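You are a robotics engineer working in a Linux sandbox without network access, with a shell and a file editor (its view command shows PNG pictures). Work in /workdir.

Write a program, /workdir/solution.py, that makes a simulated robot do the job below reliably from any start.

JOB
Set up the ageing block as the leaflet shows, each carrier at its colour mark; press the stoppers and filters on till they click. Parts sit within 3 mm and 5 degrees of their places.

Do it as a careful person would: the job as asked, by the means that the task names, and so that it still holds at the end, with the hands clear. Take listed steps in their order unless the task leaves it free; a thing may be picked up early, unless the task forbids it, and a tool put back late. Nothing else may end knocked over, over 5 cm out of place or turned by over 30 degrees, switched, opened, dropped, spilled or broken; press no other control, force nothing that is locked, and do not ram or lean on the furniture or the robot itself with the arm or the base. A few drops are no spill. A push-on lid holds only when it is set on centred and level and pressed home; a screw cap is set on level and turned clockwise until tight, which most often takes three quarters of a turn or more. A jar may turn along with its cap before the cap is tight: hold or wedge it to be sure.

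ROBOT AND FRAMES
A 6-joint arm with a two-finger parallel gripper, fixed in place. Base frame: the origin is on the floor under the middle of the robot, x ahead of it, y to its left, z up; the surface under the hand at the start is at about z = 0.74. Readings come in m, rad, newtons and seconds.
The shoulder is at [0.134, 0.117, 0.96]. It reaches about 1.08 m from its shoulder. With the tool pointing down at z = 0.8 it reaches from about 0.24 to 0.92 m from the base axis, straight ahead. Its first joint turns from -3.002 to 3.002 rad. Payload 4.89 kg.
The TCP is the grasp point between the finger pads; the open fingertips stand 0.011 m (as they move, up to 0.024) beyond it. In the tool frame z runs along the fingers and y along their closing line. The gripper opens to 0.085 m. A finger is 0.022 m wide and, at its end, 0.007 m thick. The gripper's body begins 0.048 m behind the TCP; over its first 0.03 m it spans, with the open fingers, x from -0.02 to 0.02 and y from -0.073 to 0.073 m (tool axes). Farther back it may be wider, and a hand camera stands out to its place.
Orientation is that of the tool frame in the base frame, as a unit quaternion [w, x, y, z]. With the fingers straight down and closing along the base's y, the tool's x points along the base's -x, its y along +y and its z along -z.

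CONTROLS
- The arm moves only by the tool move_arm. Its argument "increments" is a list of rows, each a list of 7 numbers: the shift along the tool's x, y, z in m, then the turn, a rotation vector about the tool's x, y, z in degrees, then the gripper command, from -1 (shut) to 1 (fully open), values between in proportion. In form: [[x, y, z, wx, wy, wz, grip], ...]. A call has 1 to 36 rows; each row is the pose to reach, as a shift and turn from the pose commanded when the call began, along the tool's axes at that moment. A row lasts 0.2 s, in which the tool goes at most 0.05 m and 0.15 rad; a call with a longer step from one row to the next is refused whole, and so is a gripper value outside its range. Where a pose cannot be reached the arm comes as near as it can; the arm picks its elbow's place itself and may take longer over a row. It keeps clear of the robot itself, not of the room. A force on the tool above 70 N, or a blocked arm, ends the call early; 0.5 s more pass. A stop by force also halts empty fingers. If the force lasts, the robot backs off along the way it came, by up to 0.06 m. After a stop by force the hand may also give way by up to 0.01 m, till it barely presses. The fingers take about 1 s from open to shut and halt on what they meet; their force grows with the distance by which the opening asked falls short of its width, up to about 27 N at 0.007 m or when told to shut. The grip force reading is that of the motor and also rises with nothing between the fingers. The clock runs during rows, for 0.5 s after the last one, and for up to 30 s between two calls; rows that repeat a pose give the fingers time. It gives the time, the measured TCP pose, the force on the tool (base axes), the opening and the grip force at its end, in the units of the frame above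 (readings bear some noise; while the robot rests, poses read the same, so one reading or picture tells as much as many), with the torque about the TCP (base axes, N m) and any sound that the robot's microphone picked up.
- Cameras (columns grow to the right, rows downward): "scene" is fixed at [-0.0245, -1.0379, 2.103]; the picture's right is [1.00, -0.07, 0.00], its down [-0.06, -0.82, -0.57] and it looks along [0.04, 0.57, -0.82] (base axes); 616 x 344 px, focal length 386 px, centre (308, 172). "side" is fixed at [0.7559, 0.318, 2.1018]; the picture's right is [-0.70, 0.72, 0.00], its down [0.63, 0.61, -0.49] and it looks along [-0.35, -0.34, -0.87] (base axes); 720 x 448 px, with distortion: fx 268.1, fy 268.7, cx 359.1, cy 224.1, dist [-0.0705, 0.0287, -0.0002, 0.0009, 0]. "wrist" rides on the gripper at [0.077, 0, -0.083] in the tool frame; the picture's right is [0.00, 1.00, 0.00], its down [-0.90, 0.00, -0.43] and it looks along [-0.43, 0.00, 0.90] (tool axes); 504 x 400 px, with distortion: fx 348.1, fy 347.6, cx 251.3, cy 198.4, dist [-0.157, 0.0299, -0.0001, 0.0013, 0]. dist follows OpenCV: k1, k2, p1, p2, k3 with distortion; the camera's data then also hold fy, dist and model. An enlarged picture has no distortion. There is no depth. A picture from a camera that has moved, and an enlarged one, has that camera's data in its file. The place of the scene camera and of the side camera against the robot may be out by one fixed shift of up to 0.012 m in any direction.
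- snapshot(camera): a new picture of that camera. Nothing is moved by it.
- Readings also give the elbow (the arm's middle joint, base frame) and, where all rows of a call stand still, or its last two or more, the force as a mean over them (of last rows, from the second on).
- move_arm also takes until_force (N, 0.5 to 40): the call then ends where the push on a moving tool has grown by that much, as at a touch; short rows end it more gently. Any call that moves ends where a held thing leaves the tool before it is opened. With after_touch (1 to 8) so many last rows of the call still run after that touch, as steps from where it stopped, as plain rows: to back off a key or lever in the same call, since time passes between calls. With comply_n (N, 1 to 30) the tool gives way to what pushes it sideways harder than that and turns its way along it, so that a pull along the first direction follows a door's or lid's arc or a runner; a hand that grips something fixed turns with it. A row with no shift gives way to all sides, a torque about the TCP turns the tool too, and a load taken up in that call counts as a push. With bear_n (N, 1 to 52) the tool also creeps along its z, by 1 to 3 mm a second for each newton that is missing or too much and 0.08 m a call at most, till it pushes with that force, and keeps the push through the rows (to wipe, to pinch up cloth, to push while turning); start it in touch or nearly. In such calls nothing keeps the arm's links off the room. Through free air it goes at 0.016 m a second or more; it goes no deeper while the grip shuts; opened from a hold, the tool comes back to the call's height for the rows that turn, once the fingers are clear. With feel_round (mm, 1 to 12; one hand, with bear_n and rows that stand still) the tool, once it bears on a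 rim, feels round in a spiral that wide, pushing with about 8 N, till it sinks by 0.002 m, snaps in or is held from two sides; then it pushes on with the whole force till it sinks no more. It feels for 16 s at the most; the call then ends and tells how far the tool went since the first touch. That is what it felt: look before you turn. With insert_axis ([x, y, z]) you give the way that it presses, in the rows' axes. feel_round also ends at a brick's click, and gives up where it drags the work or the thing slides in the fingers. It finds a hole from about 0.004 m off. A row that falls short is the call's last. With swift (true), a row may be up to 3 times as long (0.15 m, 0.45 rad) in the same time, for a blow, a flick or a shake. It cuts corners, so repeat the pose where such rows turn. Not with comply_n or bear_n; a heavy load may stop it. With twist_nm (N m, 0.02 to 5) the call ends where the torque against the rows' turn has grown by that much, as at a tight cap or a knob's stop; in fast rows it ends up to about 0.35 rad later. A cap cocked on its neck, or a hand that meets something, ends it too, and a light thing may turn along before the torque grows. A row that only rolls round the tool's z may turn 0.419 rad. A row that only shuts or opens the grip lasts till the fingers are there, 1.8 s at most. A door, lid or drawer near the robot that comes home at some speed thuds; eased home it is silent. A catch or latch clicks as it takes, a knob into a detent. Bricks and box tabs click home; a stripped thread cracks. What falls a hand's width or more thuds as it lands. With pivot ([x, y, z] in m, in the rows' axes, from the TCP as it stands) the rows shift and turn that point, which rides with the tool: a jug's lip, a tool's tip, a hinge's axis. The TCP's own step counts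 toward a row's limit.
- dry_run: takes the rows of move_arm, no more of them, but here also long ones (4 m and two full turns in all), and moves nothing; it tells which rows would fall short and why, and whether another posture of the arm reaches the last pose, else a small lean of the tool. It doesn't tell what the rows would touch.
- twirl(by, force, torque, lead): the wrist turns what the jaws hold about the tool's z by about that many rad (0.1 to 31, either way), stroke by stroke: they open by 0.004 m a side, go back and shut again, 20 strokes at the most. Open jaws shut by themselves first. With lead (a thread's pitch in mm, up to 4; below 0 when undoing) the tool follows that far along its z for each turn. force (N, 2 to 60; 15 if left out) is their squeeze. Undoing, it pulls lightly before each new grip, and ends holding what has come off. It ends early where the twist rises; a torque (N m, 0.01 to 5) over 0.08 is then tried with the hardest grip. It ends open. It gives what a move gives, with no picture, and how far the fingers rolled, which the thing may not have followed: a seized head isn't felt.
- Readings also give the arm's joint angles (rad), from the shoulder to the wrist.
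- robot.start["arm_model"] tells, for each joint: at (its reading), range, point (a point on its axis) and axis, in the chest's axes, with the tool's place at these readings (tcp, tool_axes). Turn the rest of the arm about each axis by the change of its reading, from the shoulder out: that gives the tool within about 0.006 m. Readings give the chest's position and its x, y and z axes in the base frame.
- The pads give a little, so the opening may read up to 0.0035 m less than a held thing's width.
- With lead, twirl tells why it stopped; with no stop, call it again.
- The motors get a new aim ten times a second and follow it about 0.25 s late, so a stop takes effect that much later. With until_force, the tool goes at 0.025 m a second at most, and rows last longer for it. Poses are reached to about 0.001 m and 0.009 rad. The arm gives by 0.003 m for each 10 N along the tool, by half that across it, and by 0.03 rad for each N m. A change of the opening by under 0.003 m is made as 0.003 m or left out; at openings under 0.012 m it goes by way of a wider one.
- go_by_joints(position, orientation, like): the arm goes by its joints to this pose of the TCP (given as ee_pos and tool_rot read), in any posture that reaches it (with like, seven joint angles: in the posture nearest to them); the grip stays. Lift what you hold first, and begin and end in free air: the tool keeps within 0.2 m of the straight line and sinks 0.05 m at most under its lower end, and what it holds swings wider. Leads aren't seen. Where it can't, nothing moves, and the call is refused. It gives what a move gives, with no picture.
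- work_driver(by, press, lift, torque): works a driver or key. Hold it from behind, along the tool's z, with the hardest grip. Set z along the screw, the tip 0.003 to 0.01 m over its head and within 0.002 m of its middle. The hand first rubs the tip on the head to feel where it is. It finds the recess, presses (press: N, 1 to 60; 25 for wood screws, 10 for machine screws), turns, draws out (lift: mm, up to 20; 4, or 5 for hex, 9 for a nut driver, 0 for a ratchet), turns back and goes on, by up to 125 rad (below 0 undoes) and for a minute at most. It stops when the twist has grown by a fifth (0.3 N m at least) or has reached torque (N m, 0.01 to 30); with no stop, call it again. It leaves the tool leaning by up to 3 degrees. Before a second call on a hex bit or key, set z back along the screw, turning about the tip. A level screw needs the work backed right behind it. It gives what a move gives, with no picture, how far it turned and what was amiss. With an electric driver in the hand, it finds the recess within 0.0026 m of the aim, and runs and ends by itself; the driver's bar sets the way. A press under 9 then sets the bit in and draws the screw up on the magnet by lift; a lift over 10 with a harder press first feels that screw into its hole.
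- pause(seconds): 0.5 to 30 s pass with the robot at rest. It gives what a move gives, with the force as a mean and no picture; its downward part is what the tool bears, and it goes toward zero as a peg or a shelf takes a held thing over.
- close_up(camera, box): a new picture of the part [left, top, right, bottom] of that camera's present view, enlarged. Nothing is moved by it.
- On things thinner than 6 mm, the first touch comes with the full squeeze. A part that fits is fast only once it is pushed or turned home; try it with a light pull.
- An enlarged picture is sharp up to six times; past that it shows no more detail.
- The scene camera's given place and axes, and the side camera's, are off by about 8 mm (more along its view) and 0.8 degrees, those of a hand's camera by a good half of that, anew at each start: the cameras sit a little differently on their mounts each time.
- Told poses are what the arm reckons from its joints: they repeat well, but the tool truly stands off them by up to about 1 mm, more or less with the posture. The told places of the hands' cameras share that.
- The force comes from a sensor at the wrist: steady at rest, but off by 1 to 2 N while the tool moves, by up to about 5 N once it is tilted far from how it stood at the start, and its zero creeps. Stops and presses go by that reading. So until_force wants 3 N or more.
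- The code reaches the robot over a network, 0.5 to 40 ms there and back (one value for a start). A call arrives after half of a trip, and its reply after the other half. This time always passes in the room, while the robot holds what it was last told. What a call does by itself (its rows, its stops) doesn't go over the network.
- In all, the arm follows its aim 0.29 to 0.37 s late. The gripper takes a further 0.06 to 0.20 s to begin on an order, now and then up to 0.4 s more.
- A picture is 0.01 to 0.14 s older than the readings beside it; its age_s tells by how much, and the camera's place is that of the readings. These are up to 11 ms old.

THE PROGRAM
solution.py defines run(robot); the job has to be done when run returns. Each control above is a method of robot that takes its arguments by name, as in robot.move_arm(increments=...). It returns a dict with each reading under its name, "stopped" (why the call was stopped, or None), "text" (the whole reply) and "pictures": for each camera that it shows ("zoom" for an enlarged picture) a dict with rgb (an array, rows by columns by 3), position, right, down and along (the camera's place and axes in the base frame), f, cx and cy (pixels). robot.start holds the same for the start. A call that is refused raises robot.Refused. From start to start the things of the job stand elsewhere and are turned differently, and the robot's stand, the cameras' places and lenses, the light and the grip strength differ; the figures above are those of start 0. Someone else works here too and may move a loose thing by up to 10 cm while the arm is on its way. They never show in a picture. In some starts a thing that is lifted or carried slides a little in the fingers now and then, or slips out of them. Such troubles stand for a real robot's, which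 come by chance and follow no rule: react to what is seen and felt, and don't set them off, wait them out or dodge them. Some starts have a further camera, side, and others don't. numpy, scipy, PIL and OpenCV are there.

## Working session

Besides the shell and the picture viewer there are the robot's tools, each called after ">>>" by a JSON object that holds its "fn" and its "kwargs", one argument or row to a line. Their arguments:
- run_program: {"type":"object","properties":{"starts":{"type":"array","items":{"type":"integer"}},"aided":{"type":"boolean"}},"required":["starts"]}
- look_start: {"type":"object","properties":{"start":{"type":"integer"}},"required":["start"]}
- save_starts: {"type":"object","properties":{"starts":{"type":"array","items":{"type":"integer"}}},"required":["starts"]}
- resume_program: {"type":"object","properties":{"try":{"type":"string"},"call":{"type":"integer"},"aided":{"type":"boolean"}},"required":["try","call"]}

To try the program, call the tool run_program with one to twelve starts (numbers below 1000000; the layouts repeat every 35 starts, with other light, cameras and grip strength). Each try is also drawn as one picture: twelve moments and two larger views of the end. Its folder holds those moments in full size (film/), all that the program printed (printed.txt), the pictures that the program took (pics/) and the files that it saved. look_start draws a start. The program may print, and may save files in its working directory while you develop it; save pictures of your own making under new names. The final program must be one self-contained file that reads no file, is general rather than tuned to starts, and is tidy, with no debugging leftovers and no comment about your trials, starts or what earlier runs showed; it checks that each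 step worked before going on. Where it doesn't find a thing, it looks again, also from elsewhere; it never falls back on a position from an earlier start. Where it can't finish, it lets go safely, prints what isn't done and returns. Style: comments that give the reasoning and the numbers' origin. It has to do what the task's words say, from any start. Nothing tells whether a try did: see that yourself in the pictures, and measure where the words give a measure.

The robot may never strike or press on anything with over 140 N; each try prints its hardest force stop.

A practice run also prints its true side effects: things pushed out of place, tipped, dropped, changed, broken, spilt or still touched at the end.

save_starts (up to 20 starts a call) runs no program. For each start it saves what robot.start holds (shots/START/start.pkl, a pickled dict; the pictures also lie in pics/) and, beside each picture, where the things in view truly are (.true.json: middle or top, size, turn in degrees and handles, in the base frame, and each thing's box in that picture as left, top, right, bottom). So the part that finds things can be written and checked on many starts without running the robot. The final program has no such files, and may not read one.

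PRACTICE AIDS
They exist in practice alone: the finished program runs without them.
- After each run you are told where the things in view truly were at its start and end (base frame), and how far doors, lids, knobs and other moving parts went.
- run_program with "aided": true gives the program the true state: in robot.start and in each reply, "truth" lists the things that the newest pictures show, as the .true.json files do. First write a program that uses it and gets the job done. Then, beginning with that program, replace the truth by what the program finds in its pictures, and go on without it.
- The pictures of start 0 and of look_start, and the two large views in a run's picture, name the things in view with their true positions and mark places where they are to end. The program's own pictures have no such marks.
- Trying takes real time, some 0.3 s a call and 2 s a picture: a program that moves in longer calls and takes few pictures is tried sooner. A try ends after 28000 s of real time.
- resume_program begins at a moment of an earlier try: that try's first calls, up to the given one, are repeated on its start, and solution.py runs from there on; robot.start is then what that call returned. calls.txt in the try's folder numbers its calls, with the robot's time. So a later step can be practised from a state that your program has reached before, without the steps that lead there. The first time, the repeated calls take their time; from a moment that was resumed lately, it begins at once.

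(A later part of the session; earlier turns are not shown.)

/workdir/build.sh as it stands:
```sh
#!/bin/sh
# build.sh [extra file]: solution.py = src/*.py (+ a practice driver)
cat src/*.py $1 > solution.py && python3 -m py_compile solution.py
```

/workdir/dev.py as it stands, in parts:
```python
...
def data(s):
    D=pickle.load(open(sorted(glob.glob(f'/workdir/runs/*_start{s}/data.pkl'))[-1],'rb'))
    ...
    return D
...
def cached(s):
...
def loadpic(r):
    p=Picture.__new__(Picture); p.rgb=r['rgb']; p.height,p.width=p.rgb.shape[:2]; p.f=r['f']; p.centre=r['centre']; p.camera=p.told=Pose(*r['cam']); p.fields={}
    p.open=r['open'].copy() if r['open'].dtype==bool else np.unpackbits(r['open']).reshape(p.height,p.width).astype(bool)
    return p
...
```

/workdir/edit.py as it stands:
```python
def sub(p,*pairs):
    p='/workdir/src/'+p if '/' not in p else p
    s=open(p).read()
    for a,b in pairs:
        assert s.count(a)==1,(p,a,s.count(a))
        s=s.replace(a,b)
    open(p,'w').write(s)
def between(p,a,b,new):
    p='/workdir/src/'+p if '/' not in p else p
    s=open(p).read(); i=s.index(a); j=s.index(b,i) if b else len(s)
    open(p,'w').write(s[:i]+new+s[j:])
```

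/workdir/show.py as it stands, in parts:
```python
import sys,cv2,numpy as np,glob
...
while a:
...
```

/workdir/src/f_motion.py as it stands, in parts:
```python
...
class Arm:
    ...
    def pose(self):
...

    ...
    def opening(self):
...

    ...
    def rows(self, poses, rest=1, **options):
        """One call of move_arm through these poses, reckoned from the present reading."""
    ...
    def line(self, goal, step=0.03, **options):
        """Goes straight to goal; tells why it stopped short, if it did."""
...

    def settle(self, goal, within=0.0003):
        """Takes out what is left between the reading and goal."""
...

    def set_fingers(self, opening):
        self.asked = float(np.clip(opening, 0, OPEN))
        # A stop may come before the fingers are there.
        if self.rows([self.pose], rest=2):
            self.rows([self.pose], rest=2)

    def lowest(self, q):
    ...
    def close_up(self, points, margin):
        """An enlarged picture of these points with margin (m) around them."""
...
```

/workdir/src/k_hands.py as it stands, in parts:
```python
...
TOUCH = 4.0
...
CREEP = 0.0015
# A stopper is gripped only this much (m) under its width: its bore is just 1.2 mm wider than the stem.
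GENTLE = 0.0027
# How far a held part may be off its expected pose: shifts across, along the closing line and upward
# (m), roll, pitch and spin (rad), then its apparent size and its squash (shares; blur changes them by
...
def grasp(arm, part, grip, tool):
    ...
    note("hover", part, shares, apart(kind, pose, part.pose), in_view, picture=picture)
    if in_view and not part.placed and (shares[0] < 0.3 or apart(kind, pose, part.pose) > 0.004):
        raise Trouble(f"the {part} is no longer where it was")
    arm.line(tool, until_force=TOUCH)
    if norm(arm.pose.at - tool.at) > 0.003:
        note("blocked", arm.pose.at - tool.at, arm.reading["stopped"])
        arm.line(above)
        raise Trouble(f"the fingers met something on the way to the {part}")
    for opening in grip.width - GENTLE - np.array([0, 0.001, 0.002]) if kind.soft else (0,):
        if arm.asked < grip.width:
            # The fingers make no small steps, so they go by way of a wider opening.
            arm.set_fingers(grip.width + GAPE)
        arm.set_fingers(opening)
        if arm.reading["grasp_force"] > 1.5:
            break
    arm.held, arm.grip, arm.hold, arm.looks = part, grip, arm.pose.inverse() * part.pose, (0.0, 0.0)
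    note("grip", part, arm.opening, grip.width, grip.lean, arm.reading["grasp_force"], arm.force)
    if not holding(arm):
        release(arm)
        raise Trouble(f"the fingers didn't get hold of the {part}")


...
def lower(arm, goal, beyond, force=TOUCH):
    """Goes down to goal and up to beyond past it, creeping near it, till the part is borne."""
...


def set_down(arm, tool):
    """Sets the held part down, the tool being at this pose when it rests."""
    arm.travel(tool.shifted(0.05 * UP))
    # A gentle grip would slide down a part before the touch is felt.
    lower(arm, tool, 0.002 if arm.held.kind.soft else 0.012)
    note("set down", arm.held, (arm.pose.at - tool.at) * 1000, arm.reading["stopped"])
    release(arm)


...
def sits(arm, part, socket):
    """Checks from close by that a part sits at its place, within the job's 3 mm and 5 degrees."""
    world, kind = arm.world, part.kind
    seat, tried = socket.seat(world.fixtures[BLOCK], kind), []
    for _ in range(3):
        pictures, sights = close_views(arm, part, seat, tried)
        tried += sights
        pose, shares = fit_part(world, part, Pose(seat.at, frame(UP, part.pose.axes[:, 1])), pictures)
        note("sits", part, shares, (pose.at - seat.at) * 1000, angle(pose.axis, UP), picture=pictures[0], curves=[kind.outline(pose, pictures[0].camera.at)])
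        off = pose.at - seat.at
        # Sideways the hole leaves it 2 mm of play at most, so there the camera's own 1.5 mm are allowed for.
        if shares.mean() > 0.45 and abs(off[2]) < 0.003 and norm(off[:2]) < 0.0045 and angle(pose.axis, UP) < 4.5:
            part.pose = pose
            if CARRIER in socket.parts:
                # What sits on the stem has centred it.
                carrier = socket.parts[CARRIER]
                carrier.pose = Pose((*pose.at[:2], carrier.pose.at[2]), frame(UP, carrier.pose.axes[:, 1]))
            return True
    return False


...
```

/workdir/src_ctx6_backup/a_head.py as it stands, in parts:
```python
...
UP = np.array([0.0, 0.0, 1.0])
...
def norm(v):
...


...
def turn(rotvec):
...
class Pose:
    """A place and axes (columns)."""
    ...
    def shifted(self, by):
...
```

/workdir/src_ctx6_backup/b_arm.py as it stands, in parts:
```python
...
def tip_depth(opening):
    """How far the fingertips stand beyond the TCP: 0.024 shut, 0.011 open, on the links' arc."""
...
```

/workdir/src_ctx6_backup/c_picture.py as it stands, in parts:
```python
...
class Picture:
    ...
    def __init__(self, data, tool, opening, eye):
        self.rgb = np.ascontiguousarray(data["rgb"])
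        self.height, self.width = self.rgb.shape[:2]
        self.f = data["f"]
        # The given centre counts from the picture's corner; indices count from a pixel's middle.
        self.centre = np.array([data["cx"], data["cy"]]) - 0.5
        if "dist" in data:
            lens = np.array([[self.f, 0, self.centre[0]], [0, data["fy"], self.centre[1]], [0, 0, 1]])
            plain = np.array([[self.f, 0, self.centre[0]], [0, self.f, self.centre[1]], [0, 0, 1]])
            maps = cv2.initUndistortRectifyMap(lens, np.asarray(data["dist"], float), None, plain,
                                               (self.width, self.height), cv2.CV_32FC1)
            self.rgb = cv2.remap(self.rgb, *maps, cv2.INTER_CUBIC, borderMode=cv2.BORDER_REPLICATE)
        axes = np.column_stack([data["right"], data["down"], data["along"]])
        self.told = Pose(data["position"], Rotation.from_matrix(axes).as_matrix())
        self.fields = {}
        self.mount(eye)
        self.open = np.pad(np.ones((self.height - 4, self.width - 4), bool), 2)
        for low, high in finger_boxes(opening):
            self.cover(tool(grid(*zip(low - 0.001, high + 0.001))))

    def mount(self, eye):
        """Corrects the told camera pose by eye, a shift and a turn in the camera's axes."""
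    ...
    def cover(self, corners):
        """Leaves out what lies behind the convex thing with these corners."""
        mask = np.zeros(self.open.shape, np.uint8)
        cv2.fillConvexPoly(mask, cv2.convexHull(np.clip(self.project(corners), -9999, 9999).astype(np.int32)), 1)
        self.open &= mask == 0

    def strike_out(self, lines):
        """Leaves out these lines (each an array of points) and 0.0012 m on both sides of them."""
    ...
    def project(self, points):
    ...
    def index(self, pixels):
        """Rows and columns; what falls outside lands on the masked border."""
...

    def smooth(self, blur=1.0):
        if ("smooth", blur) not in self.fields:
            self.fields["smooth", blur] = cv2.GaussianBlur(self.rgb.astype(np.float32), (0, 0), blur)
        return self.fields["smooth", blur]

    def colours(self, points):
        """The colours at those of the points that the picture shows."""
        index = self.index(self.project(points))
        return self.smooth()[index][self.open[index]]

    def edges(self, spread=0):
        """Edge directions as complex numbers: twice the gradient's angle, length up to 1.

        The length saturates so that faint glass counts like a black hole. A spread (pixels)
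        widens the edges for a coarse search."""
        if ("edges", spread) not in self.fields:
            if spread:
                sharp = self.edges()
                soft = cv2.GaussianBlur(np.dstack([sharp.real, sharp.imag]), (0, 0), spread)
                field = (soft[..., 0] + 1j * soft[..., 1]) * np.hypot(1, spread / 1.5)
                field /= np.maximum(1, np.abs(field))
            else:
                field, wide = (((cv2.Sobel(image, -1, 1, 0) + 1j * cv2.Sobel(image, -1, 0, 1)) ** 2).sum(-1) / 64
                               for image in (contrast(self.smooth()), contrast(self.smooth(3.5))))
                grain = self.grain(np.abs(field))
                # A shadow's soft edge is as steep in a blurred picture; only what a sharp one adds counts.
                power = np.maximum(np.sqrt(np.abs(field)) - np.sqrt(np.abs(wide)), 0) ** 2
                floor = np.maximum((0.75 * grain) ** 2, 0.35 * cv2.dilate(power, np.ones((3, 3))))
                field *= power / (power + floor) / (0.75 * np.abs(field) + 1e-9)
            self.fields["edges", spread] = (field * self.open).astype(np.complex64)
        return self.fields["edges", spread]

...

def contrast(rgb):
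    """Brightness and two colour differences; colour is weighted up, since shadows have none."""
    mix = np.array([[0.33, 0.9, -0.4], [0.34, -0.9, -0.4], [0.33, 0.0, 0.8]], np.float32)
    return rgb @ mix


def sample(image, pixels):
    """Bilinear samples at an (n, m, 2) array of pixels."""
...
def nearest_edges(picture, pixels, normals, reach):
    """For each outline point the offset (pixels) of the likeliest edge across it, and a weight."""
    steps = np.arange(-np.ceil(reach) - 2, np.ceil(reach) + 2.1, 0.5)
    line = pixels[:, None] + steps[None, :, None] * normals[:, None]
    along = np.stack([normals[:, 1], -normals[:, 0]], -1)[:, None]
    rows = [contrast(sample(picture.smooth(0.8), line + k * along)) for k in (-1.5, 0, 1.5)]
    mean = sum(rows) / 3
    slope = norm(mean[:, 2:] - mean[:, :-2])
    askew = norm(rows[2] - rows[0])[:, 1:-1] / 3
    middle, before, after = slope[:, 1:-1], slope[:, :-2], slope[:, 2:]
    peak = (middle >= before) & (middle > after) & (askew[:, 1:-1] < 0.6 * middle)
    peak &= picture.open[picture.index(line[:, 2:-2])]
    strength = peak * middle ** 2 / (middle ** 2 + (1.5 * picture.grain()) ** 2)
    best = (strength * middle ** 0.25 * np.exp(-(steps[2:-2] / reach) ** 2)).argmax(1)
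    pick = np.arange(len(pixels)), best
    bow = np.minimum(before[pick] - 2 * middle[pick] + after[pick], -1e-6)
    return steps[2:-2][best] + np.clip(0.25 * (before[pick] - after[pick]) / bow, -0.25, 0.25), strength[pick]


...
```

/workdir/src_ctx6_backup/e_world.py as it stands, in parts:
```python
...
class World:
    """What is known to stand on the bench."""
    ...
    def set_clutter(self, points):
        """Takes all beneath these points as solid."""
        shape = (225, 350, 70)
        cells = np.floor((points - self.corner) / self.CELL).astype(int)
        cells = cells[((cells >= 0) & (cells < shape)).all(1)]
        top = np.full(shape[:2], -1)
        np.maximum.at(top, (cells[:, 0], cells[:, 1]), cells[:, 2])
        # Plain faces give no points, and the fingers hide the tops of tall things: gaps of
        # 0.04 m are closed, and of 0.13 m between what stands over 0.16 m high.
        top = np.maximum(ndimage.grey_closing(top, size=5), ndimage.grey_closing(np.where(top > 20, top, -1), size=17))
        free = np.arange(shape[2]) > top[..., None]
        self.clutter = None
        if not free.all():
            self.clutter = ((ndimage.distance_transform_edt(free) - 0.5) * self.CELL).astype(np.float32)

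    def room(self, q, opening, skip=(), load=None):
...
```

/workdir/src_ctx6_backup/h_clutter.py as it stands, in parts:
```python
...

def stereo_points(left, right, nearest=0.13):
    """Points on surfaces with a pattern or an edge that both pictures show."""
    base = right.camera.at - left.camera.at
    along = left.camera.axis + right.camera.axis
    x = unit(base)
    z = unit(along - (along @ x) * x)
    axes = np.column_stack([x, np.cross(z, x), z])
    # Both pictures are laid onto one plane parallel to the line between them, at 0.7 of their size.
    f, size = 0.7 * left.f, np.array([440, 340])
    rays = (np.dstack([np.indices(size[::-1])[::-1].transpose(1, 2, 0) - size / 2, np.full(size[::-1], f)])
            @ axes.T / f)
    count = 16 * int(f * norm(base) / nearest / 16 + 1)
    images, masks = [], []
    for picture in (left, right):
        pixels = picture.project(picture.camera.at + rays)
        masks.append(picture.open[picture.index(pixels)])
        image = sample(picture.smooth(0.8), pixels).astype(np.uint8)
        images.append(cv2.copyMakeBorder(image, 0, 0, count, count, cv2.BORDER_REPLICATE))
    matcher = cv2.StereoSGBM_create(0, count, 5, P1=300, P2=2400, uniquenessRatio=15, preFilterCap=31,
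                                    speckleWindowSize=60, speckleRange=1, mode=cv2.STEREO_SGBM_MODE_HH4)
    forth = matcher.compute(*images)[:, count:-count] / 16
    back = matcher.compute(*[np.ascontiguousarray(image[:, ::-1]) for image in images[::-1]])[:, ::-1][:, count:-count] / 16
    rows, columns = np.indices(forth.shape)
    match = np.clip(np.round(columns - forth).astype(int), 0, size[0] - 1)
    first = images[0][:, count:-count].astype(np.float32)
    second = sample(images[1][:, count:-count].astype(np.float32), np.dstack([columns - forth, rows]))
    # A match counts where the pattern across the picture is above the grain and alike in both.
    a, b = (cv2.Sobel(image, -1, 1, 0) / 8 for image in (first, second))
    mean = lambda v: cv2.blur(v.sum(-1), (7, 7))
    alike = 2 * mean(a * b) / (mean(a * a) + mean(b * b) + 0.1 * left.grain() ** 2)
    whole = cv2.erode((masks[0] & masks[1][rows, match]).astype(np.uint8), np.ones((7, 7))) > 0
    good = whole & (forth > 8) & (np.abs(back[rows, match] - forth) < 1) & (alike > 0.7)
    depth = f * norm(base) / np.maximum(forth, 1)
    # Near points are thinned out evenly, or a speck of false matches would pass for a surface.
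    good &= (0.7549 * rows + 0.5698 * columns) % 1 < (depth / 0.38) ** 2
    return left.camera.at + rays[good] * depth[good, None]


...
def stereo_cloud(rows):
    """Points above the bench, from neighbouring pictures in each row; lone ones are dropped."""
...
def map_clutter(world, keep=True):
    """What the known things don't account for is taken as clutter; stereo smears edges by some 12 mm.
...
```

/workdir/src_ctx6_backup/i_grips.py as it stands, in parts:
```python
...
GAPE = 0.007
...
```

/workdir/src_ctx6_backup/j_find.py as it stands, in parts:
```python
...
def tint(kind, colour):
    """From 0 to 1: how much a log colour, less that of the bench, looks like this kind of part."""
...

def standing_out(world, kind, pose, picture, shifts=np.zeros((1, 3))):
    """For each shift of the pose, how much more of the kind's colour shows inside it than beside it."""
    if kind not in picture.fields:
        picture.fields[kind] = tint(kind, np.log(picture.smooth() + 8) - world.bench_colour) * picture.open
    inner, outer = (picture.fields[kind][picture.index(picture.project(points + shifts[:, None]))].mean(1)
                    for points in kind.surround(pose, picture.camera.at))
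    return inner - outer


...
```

>>> {"fn": "resume_program", "kwargs": {
  "try": "025_start22",
  "call": 359,
  "aided": true
}}

```text
start 22: the program ran to its end; ended at 849 s after 145 calls; force stops 0; side effects: at stopper is still touched; picture: runs/028_start22/film.png
truly, at the start (base frame, m): ageing block middle [0.843, -0.164, 0.768], turned 87.0 degrees; ageing tube middle [0.88, 0.186, 0.795], turned 35.0 degrees; specimen carrier middle [0.815, -0.417, 0.823], turned -90.0 degrees; ageing tube middle [0.9, 0.065, 0.795], turned -41.0 degrees; specimen carrier middle [0.815, -0.487, 0.823], turned -90.0 degrees; ageing tube middle [0.642, 0.105, 0.795], turned -32.0 degrees; specimen carrier middle [0.815, -0.347, 0.823], turned -90.0 degrees; dial thermometer middle [0.92, -0.46, 0.749], turned 4.0 degrees; bored stopper middle [0.721, -0.067, 0.754], turned 120.0 degrees; air filter middle [0.638, -0.485, 0.752], turned 59.0 degrees; bored stopper middle [0.735, -0.139, 0.754], turned 158.0 degrees; air filter middle [0.819, -0.593, 0.752], turned 127.0 degrees; bored stopper middle [0.662, -0.13, 0.754], turned -167.0 degrees; tube board middle [0.77, 0.112, 0.759], turned -90.0 degrees
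truly, at the end (base frame, m): ageing block middle [0.843, -0.164, 0.768], turned 87.0 degrees; ageing tube middle [0.846, -0.126, 0.807], turned 23.0 degrees; specimen carrier middle [0.839, -0.245, 0.831], turned -92.0 degrees; ageing tube middle [0.838, -0.245, 0.807], turned -62.0 degrees; specimen carrier middle [0.842, -0.186, 0.831], turned -93.0 degrees; ageing tube middle [0.842, -0.186, 0.807], turned -51.0 degrees; specimen carrier middle [0.846, -0.126, 0.831], turned -93.0 degrees; dial thermometer middle [0.848, -0.075, 0.796], turned 53.0 degrees; bored stopper middle [0.721, -0.067, 0.754], turned 120.0 degrees; air filter middle [0.638, -0.485, 0.752], turned 59.0 degrees; bored stopper middle [0.839, -0.25, 0.943], turned 158.0 degrees; air filter middle [0.819, -0.593, 0.752], turned 127.0 degrees; bored stopper middle [0.662, -0.13, 0.754], turned -167.0 degrees; air filter middle [0.872, -0.34, 0.752], turned 67.0 degrees; ageing leaflet middle [1.043, -0.184, 0.873], turned -88.0 degrees; carrier board middle [0.77, -0.447, 0.759], turned -90.0 degrees
33.3 34.7/4.5 34.7/4.9 34.7/4.5 [array([  0.8,   0.2, -26.8])]
31.3 33.6/11.6 33.6/11.8 33.6/11.4 [array([  0.9,  -0.1, -28.5])]
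33.3 34.7/6.0 34.7/5.5 34.7/5.2 [array([  2.4,  -0.2, -26.9])]
31.3 33.6/9.9 33.6/10.4 33.6/10.0 [array([  1.6,   0.2, -27.3])]
33.6/10.7
(0, 0) False -14.5 [0.6 0.  0. ] False -50.0 [ 0.5  0.  -0.1] 36.0/20.2 tilt 0 yaw -93.0 -93.0 -93.0 z 0.831 0
(1.5, 0) False -15.1 [ 0.6 -0.2  0.4] False -50.1 [ 0.7 -0.3  0.3] 36.0/19.3 tilt 0 yaw -93.0 -93.0 -93.0 z 0.831 0
(-1.5, 0) False -14.6 [0.9 0.1 0.1] False -50.4 [ 0.7 -0.4 -0.2] 36.0/19.6 tilt 0 yaw -93.0 -93.0 -93.0 z 0.831 0
(0, 1.5) False -14.5 [ 0.6 -0.3  0. ] False -50.2 [0.9 0.  0.2] 36.0/19.7 tilt 0 yaw -93.0 -93.0 -93.0 z 0.831 0
(0, -1.5) False -15.1 [1.  0.  0.6] False -49.2 [ 1.  -0.1  1.6] 36.0/19.0 tilt 0 yaw -93.0 -93.0 -93.0 z 0.831 0
(3, 0) True -4.4 [ 0.5 -0.3  1.2] False -4.4 [ 0.5 -0.3  1.2] 36.0/18.6 tilt 0 yaw -93.0 -93.0 -93.0 z 0.831 1
(0, 3) False -15.0 [ 0.8 -0.2  0.2] False -49.6 [ 0.7 -0.3  0.7] 36.0/19.7 tilt 1 yaw -93.0 -93.0 -93.0 z 0.831 0
(-3, 0) True -5.0 [0.8 0.  1.2] False -5.0 [0.8 0.  1.2] 36.0/19.8 tilt 0 yaw -93.0 -92.0 -92.0 z 0.831 1
(0, -3) False -15.0 [ 0.9 -0.2  0.5] False -48.3 [ 1.  -0.5  2.3] 36.0/19.7 tilt 0 yaw -92.0 -92.0 -92.0 z 0.831 0
```

```bash
cd /workdir && cat > drv/x.py <<'EOF'

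def note(*a,**k): pass
def run(robot):
    w=World(); arm=Arm(robot,w); arm.asked=0.05
    p0=arm.pose
    def rd(): return f"{arm.opening*1000:.1f}/{arm.reading['grasp_force']:.1f}"+("L" if arm.reading['stopped'] else "")
    def truth(name='bored stopper',at=None,r=.08):
        x=robot.close_up(camera="wrist",box=[100,60,404,300])
        at=arm.pose.at if at is None else at
        return [t for t in x.get('truth',[]) if t['name']==name and norm((np.array(t['centre'])-at)[:2])<r]
    def fingers(o):
        arm.asked=o
        for k in range(4):
            if not arm.rows([arm.pose],rest=2): break
    home=np.array([.838,-.2455,.862])
    for asked in (31.3,30.3,29):
        fingers(.05); arm.line(p0)
        fingers(asked/1000); print(asked,rd())
        arm.line(p0.shifted(0.2*UP))
        hold=np.array(truth(r=.03)[0]['centre'])-arm.pose.at
        arm.line(Pose(home+.09*UP-hold,p0.axes))
        for off in ((0,0),(1.5,0),(-1.5,0),(0,1.5),(0,-1.5),(2.3,0),(0,2.3),(-2.3,0),(0,-2.3)):
            c=truth('specimen carrier',home,.02)[0]
            hold=np.array(truth(r=.03)[0]['centre'])-arm.pose.at
            top=np.array(c['centre'])+.075*UP
            over=Pose(top+.019*UP+np.array([*off,0])/1000-hold,p0.axes)
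            arm.line(over,step=.005); arm.settle(over)
            s=arm.line(over.shifted(-.015*UP),step=CREEP,until_force=6); z1=arm.pose.at[2]-over.at[2]; f1=arm.force
            s2=None if s else arm.line(over.shifted(-.036*UP),step=.004,until_force=4); z2=arm.pose.at[2]-over.at[2]; f2=arm.force
            c1=truth('specimen carrier',home,.02)[0]; st=truth(r=.03)[0]; r=rd()
            arm.line(over.shifted(.02*UP),step=.01)
            c2=truth('specimen carrier',home,.02)[0]
            print(off,int(bool(s)),round(z1*1000,1),f1[2],int(bool(s2)),round(z2*1000,1),f2[2],r,st['tilt'],'yaw',c['yaw'],c1['yaw'],c2['yaw'],'z',c2['centre'][2])
        arm.line(p0.shifted(0.2*UP)); arm.line(p0.shifted(.01*UP)); arm.line(p0,step=.002,until_force=4)
EOF
./build.sh drv/x.py
```

```text
(no output)
```

>>> {"fn": "resume_program", "kwargs": {
  "try": "025_start22",
  "call": 359,
  "aided": true
}}

```text
start 22: the program ran to its end; ended at 1048 s after 339 calls; force stops 0; side effects: at stopper is still touched; picture: runs/029_start22/film.png
truly, at the start (base frame, m): ageing block middle [0.843, -0.164, 0.768], turned 87.0 degrees; ageing tube middle [0.88, 0.186, 0.795], turned 35.0 degrees; specimen carrier middle [0.815, -0.417, 0.823], turned -90.0 degrees; ageing tube middle [0.9, 0.065, 0.795], turned -41.0 degrees; specimen carrier middle [0.815, -0.487, 0.823], turned -90.0 degrees; ageing tube middle [0.642, 0.105, 0.795], turned -32.0 degrees; specimen carrier middle [0.815, -0.347, 0.823], turned -90.0 degrees; dial thermometer middle [0.92, -0.46, 0.749], turned 4.0 degrees; bored stopper middle [0.721, -0.067, 0.754], turned 120.0 degrees; air filter middle [0.638, -0.485, 0.752], turned 59.0 degrees; bored stopper middle [0.735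, -0.139, 0.754], turned 158.0 degrees; air filter middle [0.819, -0.593, 0.752], turned 127.0 degrees; bored stopper middle [0.662, -0.13, 0.754], turned -167.0 degrees; tube board middle [0.77, 0.112, 0.759], turned -90.0 degrees
truly, at the end (base frame, m): ageing block middle [0.843, -0.164, 0.768], turned 87.0 degrees; ageing tube middle [0.846, -0.126, 0.807], turned 23.0 degrees; specimen carrier middle [0.838, -0.245, 0.831], turned -91.0 degrees; ageing tube middle [0.838, -0.245, 0.807], turned -62.0 degrees; specimen carrier middle [0.842, -0.186, 0.831], turned -93.0 degrees; ageing tube middle [0.842, -0.186, 0.807], turned -51.0 degrees; specimen carrier middle [0.846, -0.126, 0.831], turned -93.0 degrees; bored stopper middle [0.721, -0.067, 0.754], turned 120.0 degrees; air filter middle [0.638, -0.485, 0.752], turned 59.0 degrees; bored stopper middle [0.736, -0.139, 0.754], turned 158.0 degrees; air filter middle [0.819, -0.593, 0.752], turned 127.0 degrees; bored stopper middle [0.662, -0.13, 0.754], turned -167.0 degrees; air filter middle [0.872, -0.34, 0.752], turned 67.0 degrees; tube board middle [0.77, 0.112, 0.759], turned -90.0 degrees; ageing leaflet middle [1.043, -0.184, 0.873], turned -88.0 degrees; carrier board middle [0.77, -0.447, 0.759], turned -90.0 degrees
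31.3 33.6/11.7
(0, 0) 0 -14.4 0.2 0 -36.5 -0.2 36.0/18.9 0 yaw -93.0 -93.0 -93.0 z 0.831
(1.5, 0) 0 -15.4 0.3 0 -35.0 -0.3 36.0/19.0 0 yaw -93.0 -93.0 -93.0 z 0.831
(-1.5, 0) 0 -15.0 0.0 0 -36.2 -0.1 36.0/19.1 0 yaw -93.0 -93.0 -93.0 z 0.831
(0, 1.5) 0 -14.9 -0.1 0 -35.9 -0.3 36.0/19.6 0 yaw -93.0 -93.0 -93.0 z 0.831
(0, -1.5) 0 -14.5 -0.1 0 -36.8 0.2 36.0/18.8 0 yaw -93.0 -93.0 -93.0 z 0.831
(2.3, 0) 0 -14.4 -0.3 0 -36.4 0.2 36.0/19.1 0 yaw -93.0 -93.0 -93.0 z 0.831
(0, 2.3) 0 -14.8 0.5 0 -36.0 -0.1 36.0/19.0 0 yaw -93.0 -93.0 -93.0 z 0.831
(-2.3, 0) 0 -14.7 0.0 0 -36.2 -0.1 36.0/19.3 0 yaw -93.0 -93.0 -93.0 z 0.831
(0, -2.3) 0 -15.3 0.1 0 -35.4 0.3 36.0/18.9 0 yaw -93.0 -93.0 -93.0 z 0.831
30.3 33.3/13.9
(0, 0) 0 -15.5 -0.1 0 -35.1 0.1 36.0/22.5 0 yaw -93.0 -93.0 -93.0 z 0.831
(1.5, 0) 0 -14.7 0.0 0 -36.4 0.1 36.0/22.9 0 yaw -93.0 -93.0 -93.0 z 0.831
(-1.5, 0) 0 -14.9 -0.1 0 -35.7 0.6 36.0/22.3 0 yaw -93.0 -93.0 -92.0 z 0.831
(0, 1.5) 0 -14.8 0.4 0 -35.9 0.2 36.0/22.4 0 yaw -92.0 -92.0 -92.0 z 0.831
(0, -1.5) 0 -15.6 0.1 0 -36.0 0.0 36.0/23.0 0 yaw -92.0 -92.0 -92.0 z 0.831
(2.3, 0) 0 -15.0 0.2 0 -36.3 0.1 36.0/22.5 0 yaw -92.0 -92.0 -92.0 z 0.831
(0, 2.3) 0 -14.6 0.0 0 -36.5 0.1 36.0/22.5 0 yaw -92.0 -92.0 -92.0 z 0.831
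(-2.3, 0) 0 -14.8 0.3 0 -36.1 0.0 36.0/23.2 0 yaw -92.0 -92.0 -92.0 z 0.831
(0, -2.3) 0 -15.1 0.2 0 -35.9 0.0 36.0/22.6 0 yaw -92.0 -92.0 -92.0 z 0.831
29 32.5/17.7
(0, 0) 0 -14.9 0.7 0 -36.0 0.0 36.0/34.3 0 yaw -92.0 -92.0 -92.0 z 0.831
(1.5, 0) 0 -14.9 0.2 0 -36.3 0.2 36.0/33.7 0 yaw -92.0 -92.0 -92.0 z 0.831
(-1.5, 0) 0 -15.0 0.5 0 -35.9 0.3 36.0/33.7 0 yaw -92.0 -92.0 -92.0 z 0.831
(0, 1.5) 0 -15.1 0.2 0 -36.2 0.5 36.0/33.7 0 yaw -92.0 -92.0 -92.0 z 0.831
(0, -1.5) 0 -14.8 0.6 0 -36.1 0.4 36.0/33.9 0 yaw -92.0 -92.0 -92.0 z 0.831
(2.3, 0) 0 -14.7 0.6 0 -35.8 0.6 36.0/33.8 0 yaw -92.0 -92.0 -92.0 z 0.831
(0, 2.3) 0 -15.5 0.8 0 -35.9 0.0 36.0/34.0 0 yaw -92.0 -92.0 -92.0 z 0.831
(-2.3, 0) 0 -15.5 0.4 0 -35.5 0.9 36.0/33.9 0 yaw -92.0 -92.0 -91.0 z 0.831
(0, -2.3) 0 -15.7 0.6 0 -35.9 0.6 36.0/34.1 0 yaw -91.0 -91.0 -91.0 z 0.831
```

```bash
cd /workdir && cat > drv/x.py <<'EOF'

def note(*a,**k): pass
def run(robot):
    w=World(); arm=Arm(robot,w); arm.asked=0.05
    p0=arm.pose
    def rd(): return f"{arm.opening*1000:.1f}/{arm.reading['grasp_force']:.1f}"+("L" if arm.reading['stopped'] else "")
    def truth(name='bored stopper',at=None,r=.08):
        x=robot.close_up(camera="wrist",box=[100,60,404,300])
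        at=arm.pose.at if at is None else at
        return [t for t in x.get('truth',[]) if t['name']==name and norm((np.array(t['centre'])-at)[:2])<r]
    def fingers(o):
        arm.asked=o
        for k in range(4):
            if not arm.rows([arm.pose],rest=2): break
    home=np.array([.838,-.2455,.862])
    for asked,spin in ((31.3,0),(30.3,0),(30.3,22)):
      p=Pose(p0.at,turn(np.radians(spin)*UP)@p0.axes)
      for off in ((1.5,0),(0,1.5),(-2.3,0),(0,-2.3)):
        fingers(.05); arm.line(p)
        fingers(asked/1000); r0=rd()
        arm.line(p.shifted(0.2*UP))
        hold=np.array(truth(r=.03)[0]['centre'])-arm.pose.at
        arm.line(Pose(home+.09*UP-hold,p.axes))
        c=truth('specimen carrier',home,.02)[0]
        hold=np.array(truth(r=.03)[0]['centre'])-arm.pose.at
        top=np.array(c['centre'])+.075*UP
        over=Pose(top+.019*UP+np.array([*off,0])/1000-hold,p.axes)
        arm.line(over,step=.005); arm.settle(over)
        s=arm.line(over.shifted(-.015*UP),step=CREEP,until_force=6); z1=arm.pose.at[2]-over.at[2]; f1=arm.force; r1=rd()
        s2=None if s else arm.line(over.shifted(-.036*UP),step=.004,until_force=4); z2=arm.pose.at[2]-over.at[2]; f2=arm.force
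        c1=truth('specimen carrier',home,.02)[0]; st=truth(r=.03)[0]; r=rd()
        arm.line(over.shifted(.02*UP),step=.01)
        c2=truth('specimen carrier',home,.02)[0]
        print(asked,spin,off,r0,int(bool(s)),round(z1*1000,1),f1[2],r1,int(bool(s2)),round(z2*1000,1),f2[2],r,st['tilt'],'yaw',c['yaw'],c1['yaw'],c2['yaw'],'z',c2['centre'][2])
        arm.line(p.shifted(0.2*UP)); arm.line(p.shifted(.01*UP)); arm.line(p,step=.002,until_force=4)
EOF
./build.sh drv/x.py
```

```text
(no output)
```

>>> {"fn": "resume_program", "kwargs": {
  "try": "025_start22",
  "call": 359,
  "aided": true
}}

```text
start 22: the program ran to its end; ended at 1020 s after 252 calls; force stops 0; side effects: at stopper is still touched; picture: runs/030_start22/film.png
truly, at the start (base frame, m): ageing block middle [0.843, -0.164, 0.768], turned 87.0 degrees; ageing tube middle [0.88, 0.186, 0.795], turned 35.0 degrees; specimen carrier middle [0.815, -0.417, 0.823], turned -90.0 degrees; ageing tube middle [0.9, 0.065, 0.795], turned -41.0 degrees; specimen carrier middle [0.815, -0.487, 0.823], turned -90.0 degrees; ageing tube middle [0.642, 0.105, 0.795], turned -32.0 degrees; specimen carrier middle [0.815, -0.347, 0.823], turned -90.0 degrees; dial thermometer middle [0.92, -0.46, 0.749], turned 4.0 degrees; bored stopper middle [0.721, -0.067, 0.754], turned 120.0 degrees; air filter middle [0.638, -0.485, 0.752], turned 59.0 degrees; bored stopper middle [0.735, -0.139, 0.754], turned 158.0 degrees; air filter middle [0.819, -0.593, 0.752], turned 127.0 degrees; bored stopper middle [0.662, -0.13, 0.754], turned -167.0 degrees; tube board middle [0.77, 0.112, 0.759], turned -90.0 degrees
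truly, at the end (base frame, m): ageing block middle [0.843, -0.164, 0.768], turned 87.0 degrees; ageing tube middle [0.846, -0.126, 0.807], turned 23.0 degrees; specimen carrier middle [0.84, -0.246, 0.831], turned -93.0 degrees; ageing tube middle [0.838, -0.245, 0.807], turned -62.0 degrees; specimen carrier middle [0.842, -0.186, 0.831], turned -93.0 degrees; ageing tube middle [0.842, -0.186, 0.807], turned -51.0 degrees; specimen carrier middle [0.846, -0.126, 0.831], turned -93.0 degrees; bored stopper middle [0.721, -0.067, 0.754], turned 120.0 degrees; air filter middle [0.638, -0.485, 0.752], turned 59.0 degrees; bored stopper middle [0.732, -0.138, 0.754], turned 157.0 degrees; air filter middle [0.819, -0.593, 0.752], turned 127.0 degrees; bored stopper middle [0.662, -0.13, 0.754], turned -167.0 degrees; air filter middle [0.872, -0.34, 0.752], turned 67.0 degrees; tube board middle [0.77, 0.112, 0.759], turned -90.0 degrees; ageing leaflet middle [1.043, -0.184, 0.873], turned -88.0 degrees; carrier board middle [0.77, -0.447, 0.759], turned -90.0 degrees
31.3 0 (1.5, 0) 33.6/11.7 0 -15.7 0.0 33.6/11.8 0 -36.0 0.3 36.0/18.9 0 yaw -93.0 -93.0 -93.0 z 0.831
31.3 0 (0, 1.5) 33.6/11.7 0 -15.1 0.1 33.6/11.7 0 -36.0 0.1 36.0/18.8 1 yaw -93.0 -93.0 -93.0 z 0.831
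31.3 0 (-2.3, 0) 33.6/11.4 0 -14.9 0.1 33.6/11.2 0 -35.4 -0.1 36.0/21.8 0 yaw -93.0 -93.0 -93.0 z 0.831
31.3 0 (0, -2.3) 33.6/11.1 0 -14.2 0.2 33.6/11.0 0 -36.7 0.0 36.0/22.1 0 yaw -93.0 -93.0 -93.0 z 0.831
30.3 0 (1.5, 0) 33.3/13.8 0 -15.1 -0.1 33.3/13.1 0 -35.8 0.4 36.0/22.0 1 yaw -93.0 -93.0 -93.0 z 0.831
30.3 0 (0, 1.5) 33.3/13.3 0 -15.3 0.2 33.3/13.2 0 -35.8 -0.2 36.0/22.3 0 yaw -93.0 -93.0 -93.0 z 0.831
30.3 0 (-2.3, 0) 33.6/12.7 0 -14.9 0.5 33.3/12.1 0 -35.4 0.1 36.0/23.9 0 yaw -93.0 -93.0 -93.0 z 0.831
30.3 0 (0, -2.3) 33.3/13.8 0 -14.9 0.3 33.3/14.4 0 -36.5 -0.1 36.0/23.0 0 yaw -93.0 -93.0 -93.0 z 0.831
30.3 22 (1.5, 0) 31.8/5.8 0 -15.1 -0.1 31.8/6.8 0 -36.0 0.3 33.3/12.4 1 yaw -93.0 -93.0 -93.0 z 0.831
30.3 22 (0, 1.5) 31.5/7.9 0 -15.2 0.4 31.5/7.0 0 -35.8 0.2 33.3/13.3 0 yaw -93.0 -93.0 -93.0 z 0.831
30.3 22 (-2.3, 0) 31.5/7.6 0 -14.9 0.5 31.5/7.5 0 -35.8 0.3 33.3/13.6 0 yaw -93.0 -93.0 -93.0 z 0.831
30.3 22 (0, -2.3) 31.5/7.3 0 -15.6 0.5 31.5/7.8 0 -35.9 0.3 33.3/13.4 0 yaw -93.0 -93.0 -93.0 z 0.831
```

```bash
cd /workdir && cat > e.py <<'EOF'
from edit import *
sub('k_hands.py',
('''# A stopper is gripped only this much (m) under its width: its bore is just 1.2 mm wider than the stem.
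GENTLE = 0.0027
''','''# A stopper is gripped only this much (m) under its width, with some 10 N: a hard grip would squash
# its bore, which is just 1.2 mm wider than the stem.
GENTLE = 0.0057
'''),
('''    for opening in grip.width - GENTLE - np.array([0, 0.001, 0.002]) if kind.soft else (0,):
        if arm.asked < grip.width:
            # The fingers make no small steps, so they go by way of a wider opening.
            arm.set_fingers(grip.width + GAPE)
        arm.set_fingers(opening)
        if arm.reading["grasp_force"] > 1.5:
            break
''','''    arm.set_fingers(grip.width - GENTLE if kind.soft else 0)
'''),
('''    # A gentle grip would slide down a part before the touch is felt.
    lower(arm, tool, 0.002 if arm.held.kind.soft else 0.012)
''','''    lower(arm, tool, 0.012)
'''))
sub('f_motion.py',
('''        if self.rows([self.pose], rest=2):
            self.rows([self.pose], rest=2)
''','''        for _ in range(3):
            if not self.rows([self.pose], rest=2):
                break
'''))
EOF
python3 e.py; python3 show.py -c 2 25_34 1 2; grep -n -E " 2(5[0-9])\.[0-9] s" runs/025_start34/calls.txt | cut -c1-100; ls runs/025_start34/film
```

```text
138:138 250.3 s move_arm
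139:139 253.4 s move_arm
140:140 253.4 s close_up
141:141 256.2 s move_arm
142:142 257.5 s move_arm
00_0s.png
01_17s.png
02_42s.png
03_61s.png
04_76s.png
05_111s.png
06_129s.png
07_165s.png
08_208s.png
09_250s.png
10_296s.png
11_330s.png
```

View /workdir/pics/m.png

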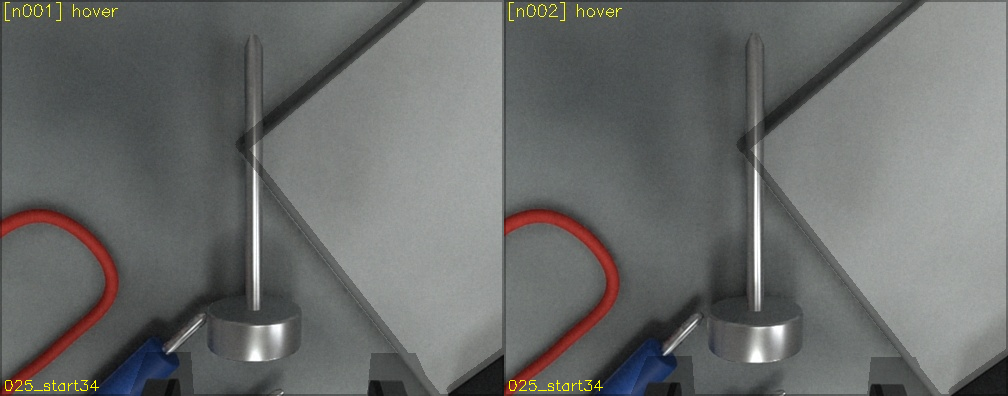

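```bash
cd /workdir && cat > drv/x.py <<'EOF'

def note(*a,**k): pass
def run(robot):
    w=World(); arm=Arm(robot,w); arm.asked=0.029+0.014
    p0=arm.pose
    def rd(l): print(l,np.round((arm.pose.at-p0.at)*1000,1),arm.force,arm.reading['moment'],'tool',np.round(np.array(arm.reading['moment'])@arm.pose.axes,3),bool(arm.reading['stopped']))
    print(p0.at,p0.axes.round(2),tip_depth(arm.asked))
    rd('start')
    for k in range(2):
        arm.line(p0.shifted(-0.05*UP),until_force=TOUCH); rd('stop')
        arm.rows([arm.pose.shifted(-0.001*UP)],rest=2); rd('push1')
        arm.rows([arm.pose.shifted(-0.001*UP)],rest=2); rd('push2')
        arm.line(p0); rd('up')
EOF
./build.sh drv/x.py
```

```text
(no output)
```

>>> {"fn": "resume_program", "kwargs": {
  "try": "025_start34",
  "call": 140
}}

```text
start 34: the program ran to its end; ended at 267 s after 8 calls; force stops 0; side effects: none; picture: runs/031_start34/film.png
truly, at the start (base frame, m): ageing block middle [0.805, -0.147, 0.768], turned -99.0 degrees; ageing tube middle [0.593, 0.005, 0.795], turned 140.0 degrees; specimen carrier middle [0.749, -0.421, 0.823], turned -89.0 degrees; ageing tube middle [0.688, 0.127, 0.803], turned 129.0 degrees; specimen carrier middle [0.75, -0.491, 0.823], turned -89.0 degrees; ageing tube middle [0.641, -0.234, 0.795], turned -165.0 degrees; specimen carrier middle [0.748, -0.351, 0.823], turned -89.0 degrees; dial thermometer middle [0.634, -0.588, 0.752], turned -137.0 degrees; bored stopper middle [0.682, 0.048, 0.762], turned 7.0 degrees; air filter middle [0.577, -0.426, 0.751], turned 24.0 degrees; bored stopper middle [0.852, 0.072, 0.754], turned 46.0 degrees; air filter middle [0.833, -0.565, 0.752], turned -95.0 degrees; bored stopper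 middle [0.642, -0.155, 0.754], turned 11.0 degrees; air filter middle [0.843, -0.412, 0.752], turned -156.0 degrees; tube board middle [0.72, 0.112, 0.759], turned -90.0 degrees; brown kit box lid flap middle [0.74, 0.277, 0.741], turned to 0.0 degrees (shut 90.0, open 0.0)
truly, at the end (base frame, m): ageing block middle [0.805, -0.147, 0.768], turned -99.0 degrees; ageing tube middle [0.593, 0.005, 0.795], turned 140.0 degrees; specimen carrier middle [0.749, -0.421, 0.823], turned -89.0 degrees; ageing tube middle [0.688, 0.127, 0.803], turned 129.0 degrees; specimen carrier middle [0.75, -0.491, 0.823], turned -89.0 degrees; ageing tube middle [0.641, -0.234, 0.795], turned -165.0 degrees; specimen carrier middle [0.748, -0.351, 0.823], turned -89.0 degrees; dial thermometer middle [0.634, -0.588, 0.752], turned -137.0 degrees; bored stopper middle [0.682, 0.048, 0.762], turned 7.0 degrees; air filter middle [0.577, -0.426, 0.751], turned 24.0 degrees; bored stopper middle [0.852, 0.072, 0.754], turned 46.0 degrees; air filter middle [0.833, -0.565, 0.752], turned -95.0 degrees; bored stopper middle [0.642, -0.155, 0.754], turned 11.0 degrees; air filter middle [0.843, -0.412, 0.752], turned -156.0 degrees; blue plug middle [0.656, -0.655, 0.746], turned 10.0 degrees; blue plug middle [0.692, -0.651, 0.746], turned 1.0 degrees
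truly, parts that move: brown kit box lid flap turns from 90 (shut) to 0 (open) degrees: 0 at the start, 0 to 0 on the way, 0 at the end; brown kit box lid turns from 90 (shut) to 0 (open) degrees: 0 at the start, 0 to 0 on the way, 0 at the end; brown kit box right lid wing turns from 90 (shut) to 0 (open) degrees: 0 at the start, 0 to 0 on the way, 0 at the end
[ 0.6635 -0.6149  0.8235] [[-0.8   0.6   0.04]
 [ 0.6   0.79  0.14]
 [ 0.05  0.13 -0.99]] 0.022095164020194333
start [0. 0. 0.] [-0.2  0.7  0.1] [-0.08, -0.06, 0.01] tool [ 0.028 -0.094 -0.021] False
stop [  0.   -0.4 -45.5] [-0.4  0.3  0.2] [-0.02, -0.09, -0.01] tool [-0.039 -0.084 -0.003] True
push1 [  0.   -0.4 -45.8] [-0.3  0.8  1.8] [-0.07, -0.09, -0.01] tool [ 0.001 -0.114 -0.005] False
push2 [  0.   -0.4 -45.8] [-0.8  1.3  2.3] [-0.11, -0.1, -0.02] tool [ 0.026 -0.148  0.002] False
up [ 0.1  0.5 -1.1] [-0.4  0.8 -0.7] [-0.07, -0.08, -0.02] tool [ 0.007 -0.108  0.006] False
stop [  0.   -0.3 -46.4] [-0.3  0.9 -0.3] [-0.1, -0.06, -0.01] tool [ 0.043 -0.109 -0.002] True
push1 [ -0.1  -0.4 -47.3] [-0.1  1.   0. ] [-0.1, -0.03, 0.0] tool [ 0.062 -0.084 -0.008] False
push2 [ -0.1  -0.6 -48.4] [ 0.   0.9 -0.3] [-0.08, -0.03, 0.0] tool [ 0.046 -0.072 -0.007] False
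up [-0.1  0.5  0. ] [-0.1 -0.1 -0.9] [0.06, -0.05, -0.02] tool [-0.079 -0.006  0.015] False
```

```bash
cd /workdir && cat > e.py <<'EOF'
from edit import *
sub('c_picture.py',
('''        self.fields = {}
        self.mount(eye)
''','''        self.mount(eye)
'''),
('''        self.open &= mask == 0

    def strike_out''','''        self.leave_out(mask)

    def strike_out'''),
('''        self.open &= mask == 0
        self.fields = {}
''','''        self.leave_out(mask)

    def leave_out(self, mask):
        self.open &= mask == 0
        self.edges.cache_clear()
'''),
('(1.5 * picture.grain()) ** 2','(1.5 * picture.grain) ** 2'))
between('c_picture.py','    def smooth(self','    def colours','''    # Derived images are large, so only those used last are kept.
    @functools.lru_cache(8)
    def smooth(self, blur=1.0):
        return cv2.GaussianBlur(self.rgb.astype(np.float32), (0, 0), blur)

''')
between('c_picture.py','    def edges(self, spread=0)','def contrast','''    def slopes(self, blur):
        """The squares of the gradients as complex numbers, summed over the colours."""
        image = contrast(self.smooth(blur))
        return ((cv2.Sobel(image, -1, 1, 0) + 1j * cv2.Sobel(image, -1, 0, 1)) ** 2).sum(-1) / 64

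    @functools.cached_property
    def grain(self):
        """The slope (grey levels a pixel) below which an edge can't be told from the grain."""
        return float(np.clip(4.5 * np.sqrt(np.percentile(np.abs(self.slopes(1.0))[self.open], 30)), 1.2, 5))

    @functools.cached_property
    def sharp_edges(self):
        """Edge directions as complex numbers: twice the gradient's angle, length up to 1.

        The length saturates so that faint glass counts like a black hole."""
        field = self.slopes(1.0)
        # A shadow's soft edge is as steep in a blurred picture; only what a sharp one adds counts.
        power = np.maximum(np.sqrt(np.abs(field)) - np.sqrt(np.abs(self.slopes(3.5))), 0) ** 2
        floor = np.maximum((0.75 * self.grain) ** 2, 0.35 * cv2.dilate(power, np.ones((3, 3))))
        return (field * power / (power + floor) / (0.75 * np.abs(field) + 1e-9)).astype(np.complex64)

    @functools.lru_cache(12)
    def edges(self, spread):
        """The edge directions widened by spread (pixels), for a coarse search."""
        sharp = self.sharp_edges * self.open
        soft = cv2.GaussianBlur(np.dstack([sharp.real, sharp.imag]), (0, 0), spread)
        field = (soft[..., 0] + 1j * soft[..., 1]) * float(np.hypot(1, spread / 1.5))
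        return field / np.maximum(1, np.abs(field)) * self.open


''')
sub('j_find.py',
('''def standing_out(world, kind, pose, picture, shifts=np.zeros((1, 3))):
    """For each shift of the pose, how much more of the kind's colour shows inside it than beside it."""
    if kind not in picture.fields:
        picture.fields[kind] = tint(kind, np.log(picture.smooth() + 8) - world.bench_colour) * picture.open
    inner, outer = (picture.fields[kind][picture.index(picture.project(points + shifts[:, None]))].mean(1)
''','''@functools.lru_cache(8)
def tints(world, kind, picture):
    return tint(kind, np.log(picture.smooth() + 8) - world.bench_colour) * picture.open


def standing_out(world, kind, pose, picture, shifts=np.zeros((1, 3))):
    """For each shift of the pose, how much more of the kind's colour shows inside it than beside it."""
    inner, outer = (tints(world, kind, picture)[picture.index(picture.project(points + shifts[:, None]))].mean(1)
'''))
sub('h_clutter.py',
('left.grain() ** 2','left.grain ** 2'),
('''        image = sample(picture.smooth(0.8), pixels).astype(np.uint8)
        images.append(cv2.copyMakeBorder(image, 0, 0, count, count, cv2.BORDER_REPLICATE))
    matcher = cv2.StereoSGBM_create(0, count, 5, P1=300, P2=2400, uniquenessRatio=15, preFilterCap=31,
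                                    speckleWindowSize=60, speckleRange=1, mode=cv2.STEREO_SGBM_MODE_HH4)
    forth = matcher.compute(*images)[:, count:-count] / 16
    back = matcher.compute(*[np.ascontiguousarray(image[:, ::-1]) for image in images[::-1]])[:, ::-1][:, count:-count] / 16
''','''        images.append(sample(picture.smooth(0.8), pixels).astype(np.uint8))
    forth = disparities(*images, count)
    back = disparities(images[1][:, ::-1], images[0][:, ::-1], count)[:, ::-1]
'''),
('''    first = images[0][:, count:-count].astype(np.float32)
    second = sample(images[1][:, count:-count].astype(np.float32), np.dstack([columns - forth, rows]))
''','''    first = images[0].astype(np.float32)
    second = sample(images[1].astype(np.float32), np.dstack([columns - forth, rows]))
'''),
('''def stereo_points(left''','''def disparities(left, right, count):
    """By how many pixels (up to count) each spot of the left image lies further left in the right one."""
    matcher = cv2.StereoSGBM_create(0, count, 5, P1=300, P2=2400, uniquenessRatio=15, preFilterCap=31,
                                    speckleWindowSize=60, speckleRange=1, mode=cv2.STEREO_SGBM_MODE_HH4)
    # It is worked out in overlapping bands of rows, which takes a third of the memory.
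    band, overlap = 85, 20
    pair = [np.pad(image, ((overlap, overlap), (count, 0), (0, 0)), "edge") for image in (left, right)]
    bands = [matcher.compute(*[image[top:top + band + 2 * overlap] for image in pair])[overlap:-overlap, count:]
             for top in range(0, len(left), band)]
    return np.vstack(bands) / 16


def stereo_points(left'''))
sub('e_world.py',
('''        free = np.arange(shape[2]) > top[..., None]
        self.clutter = None
        if not free.all():
            self.clutter = ((ndimage.distance_transform_edt(free) - 0.5) * self.CELL).astype(np.float32)
''','''        # Squared distances within each level, then across to the levels below; 0.1 m is far enough.
        far = 13
        levels = np.dstack([cv2.distanceTransform(np.uint8(top < k), cv2.DIST_L2, cv2.DIST_MASK_PRECISE)
                            for k in range(shape[2])]).clip(0, far) ** 2
        for k in reversed(range(shape[2])):
            steps = np.arange(min(k, far) + 1)
            levels[..., k] = (np.sqrt((levels[..., k - steps] + steps ** 2).min(-1)) - 0.5) * self.CELL
        self.clutter = levels
'''))
sub('/workdir/dev.py',("; p.fields={}",""))
EOF
python3 e.py; sed -i 's/^print(sum(v.nbytes.*$//' mem.py; export OMP_NUM_THREADS=1 OPENBLAS_NUM_THREADS=1; python3 mem.py 20; cat > t.py <<'EOF'
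from dev import *
for s in (20,14,5,33):
    w,cloud=cached(s); D=data(s); c=stereo_cloud([D['far'],D['near']])
    d=cKDTree(cloud).query(c)[0]; d2=cKDTree(c).query(cloud)[0]
    w.cloud=c; map_clutter(w); 
    top=(w.clutter<0)
    ref=(ndimage.distance_transform_edt(~top)-.5)*w.CELL
    print(s,len(cloud),len(c),(d>.02).sum(),(d2>.02).sum(),np.abs(np.minimum(ref,.1)-w.clutter).max(),w.clutter.dtype)
EOF
python3 t.py
```

```text
import 93 peak 93 0.0
data 117 peak 135 0.1
scan 214 peak 215 1.3
boards 216 peak 216 3.2
cloud 216 peak 271 7.3
clutter 237 peak 271 8.1
carrier 297 peak 297 13.9
filter 282 peak 297 19.8
stopper 282 peak 297 25.5
tube 260 peak 302 36.2
thermometer 281 peak 302 44.2
[[0.656, -0.389, 0.754], [0.65, 0.187, 0.796], [0.815, -0.313, 0.823], [0.64, 0.087, 0.755], [0.645, -0.323, 0.754], [0.852, 0.006, 0.795], [0.815, -0.383, 0.823], [0.891, 0.145, 0.754], [0.769, -0.495, 0.761], [0.727, 0.078, 0.801], [0.813, -0.453, 0.824], [0.744, 0.217, 0.762], [0.94, -0.435, 0.752]]
plan 282 peak 302 44.4
20 113364 112960 0 0 7.397940607334341e-09 float32
14 130625 130082 0 9 7.397940607334341e-09 float32
5 111227 110774 0 87 7.397940607334341e-09 float32
33 111968 111090 36 91 7.397940607334341e-09 float32
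```

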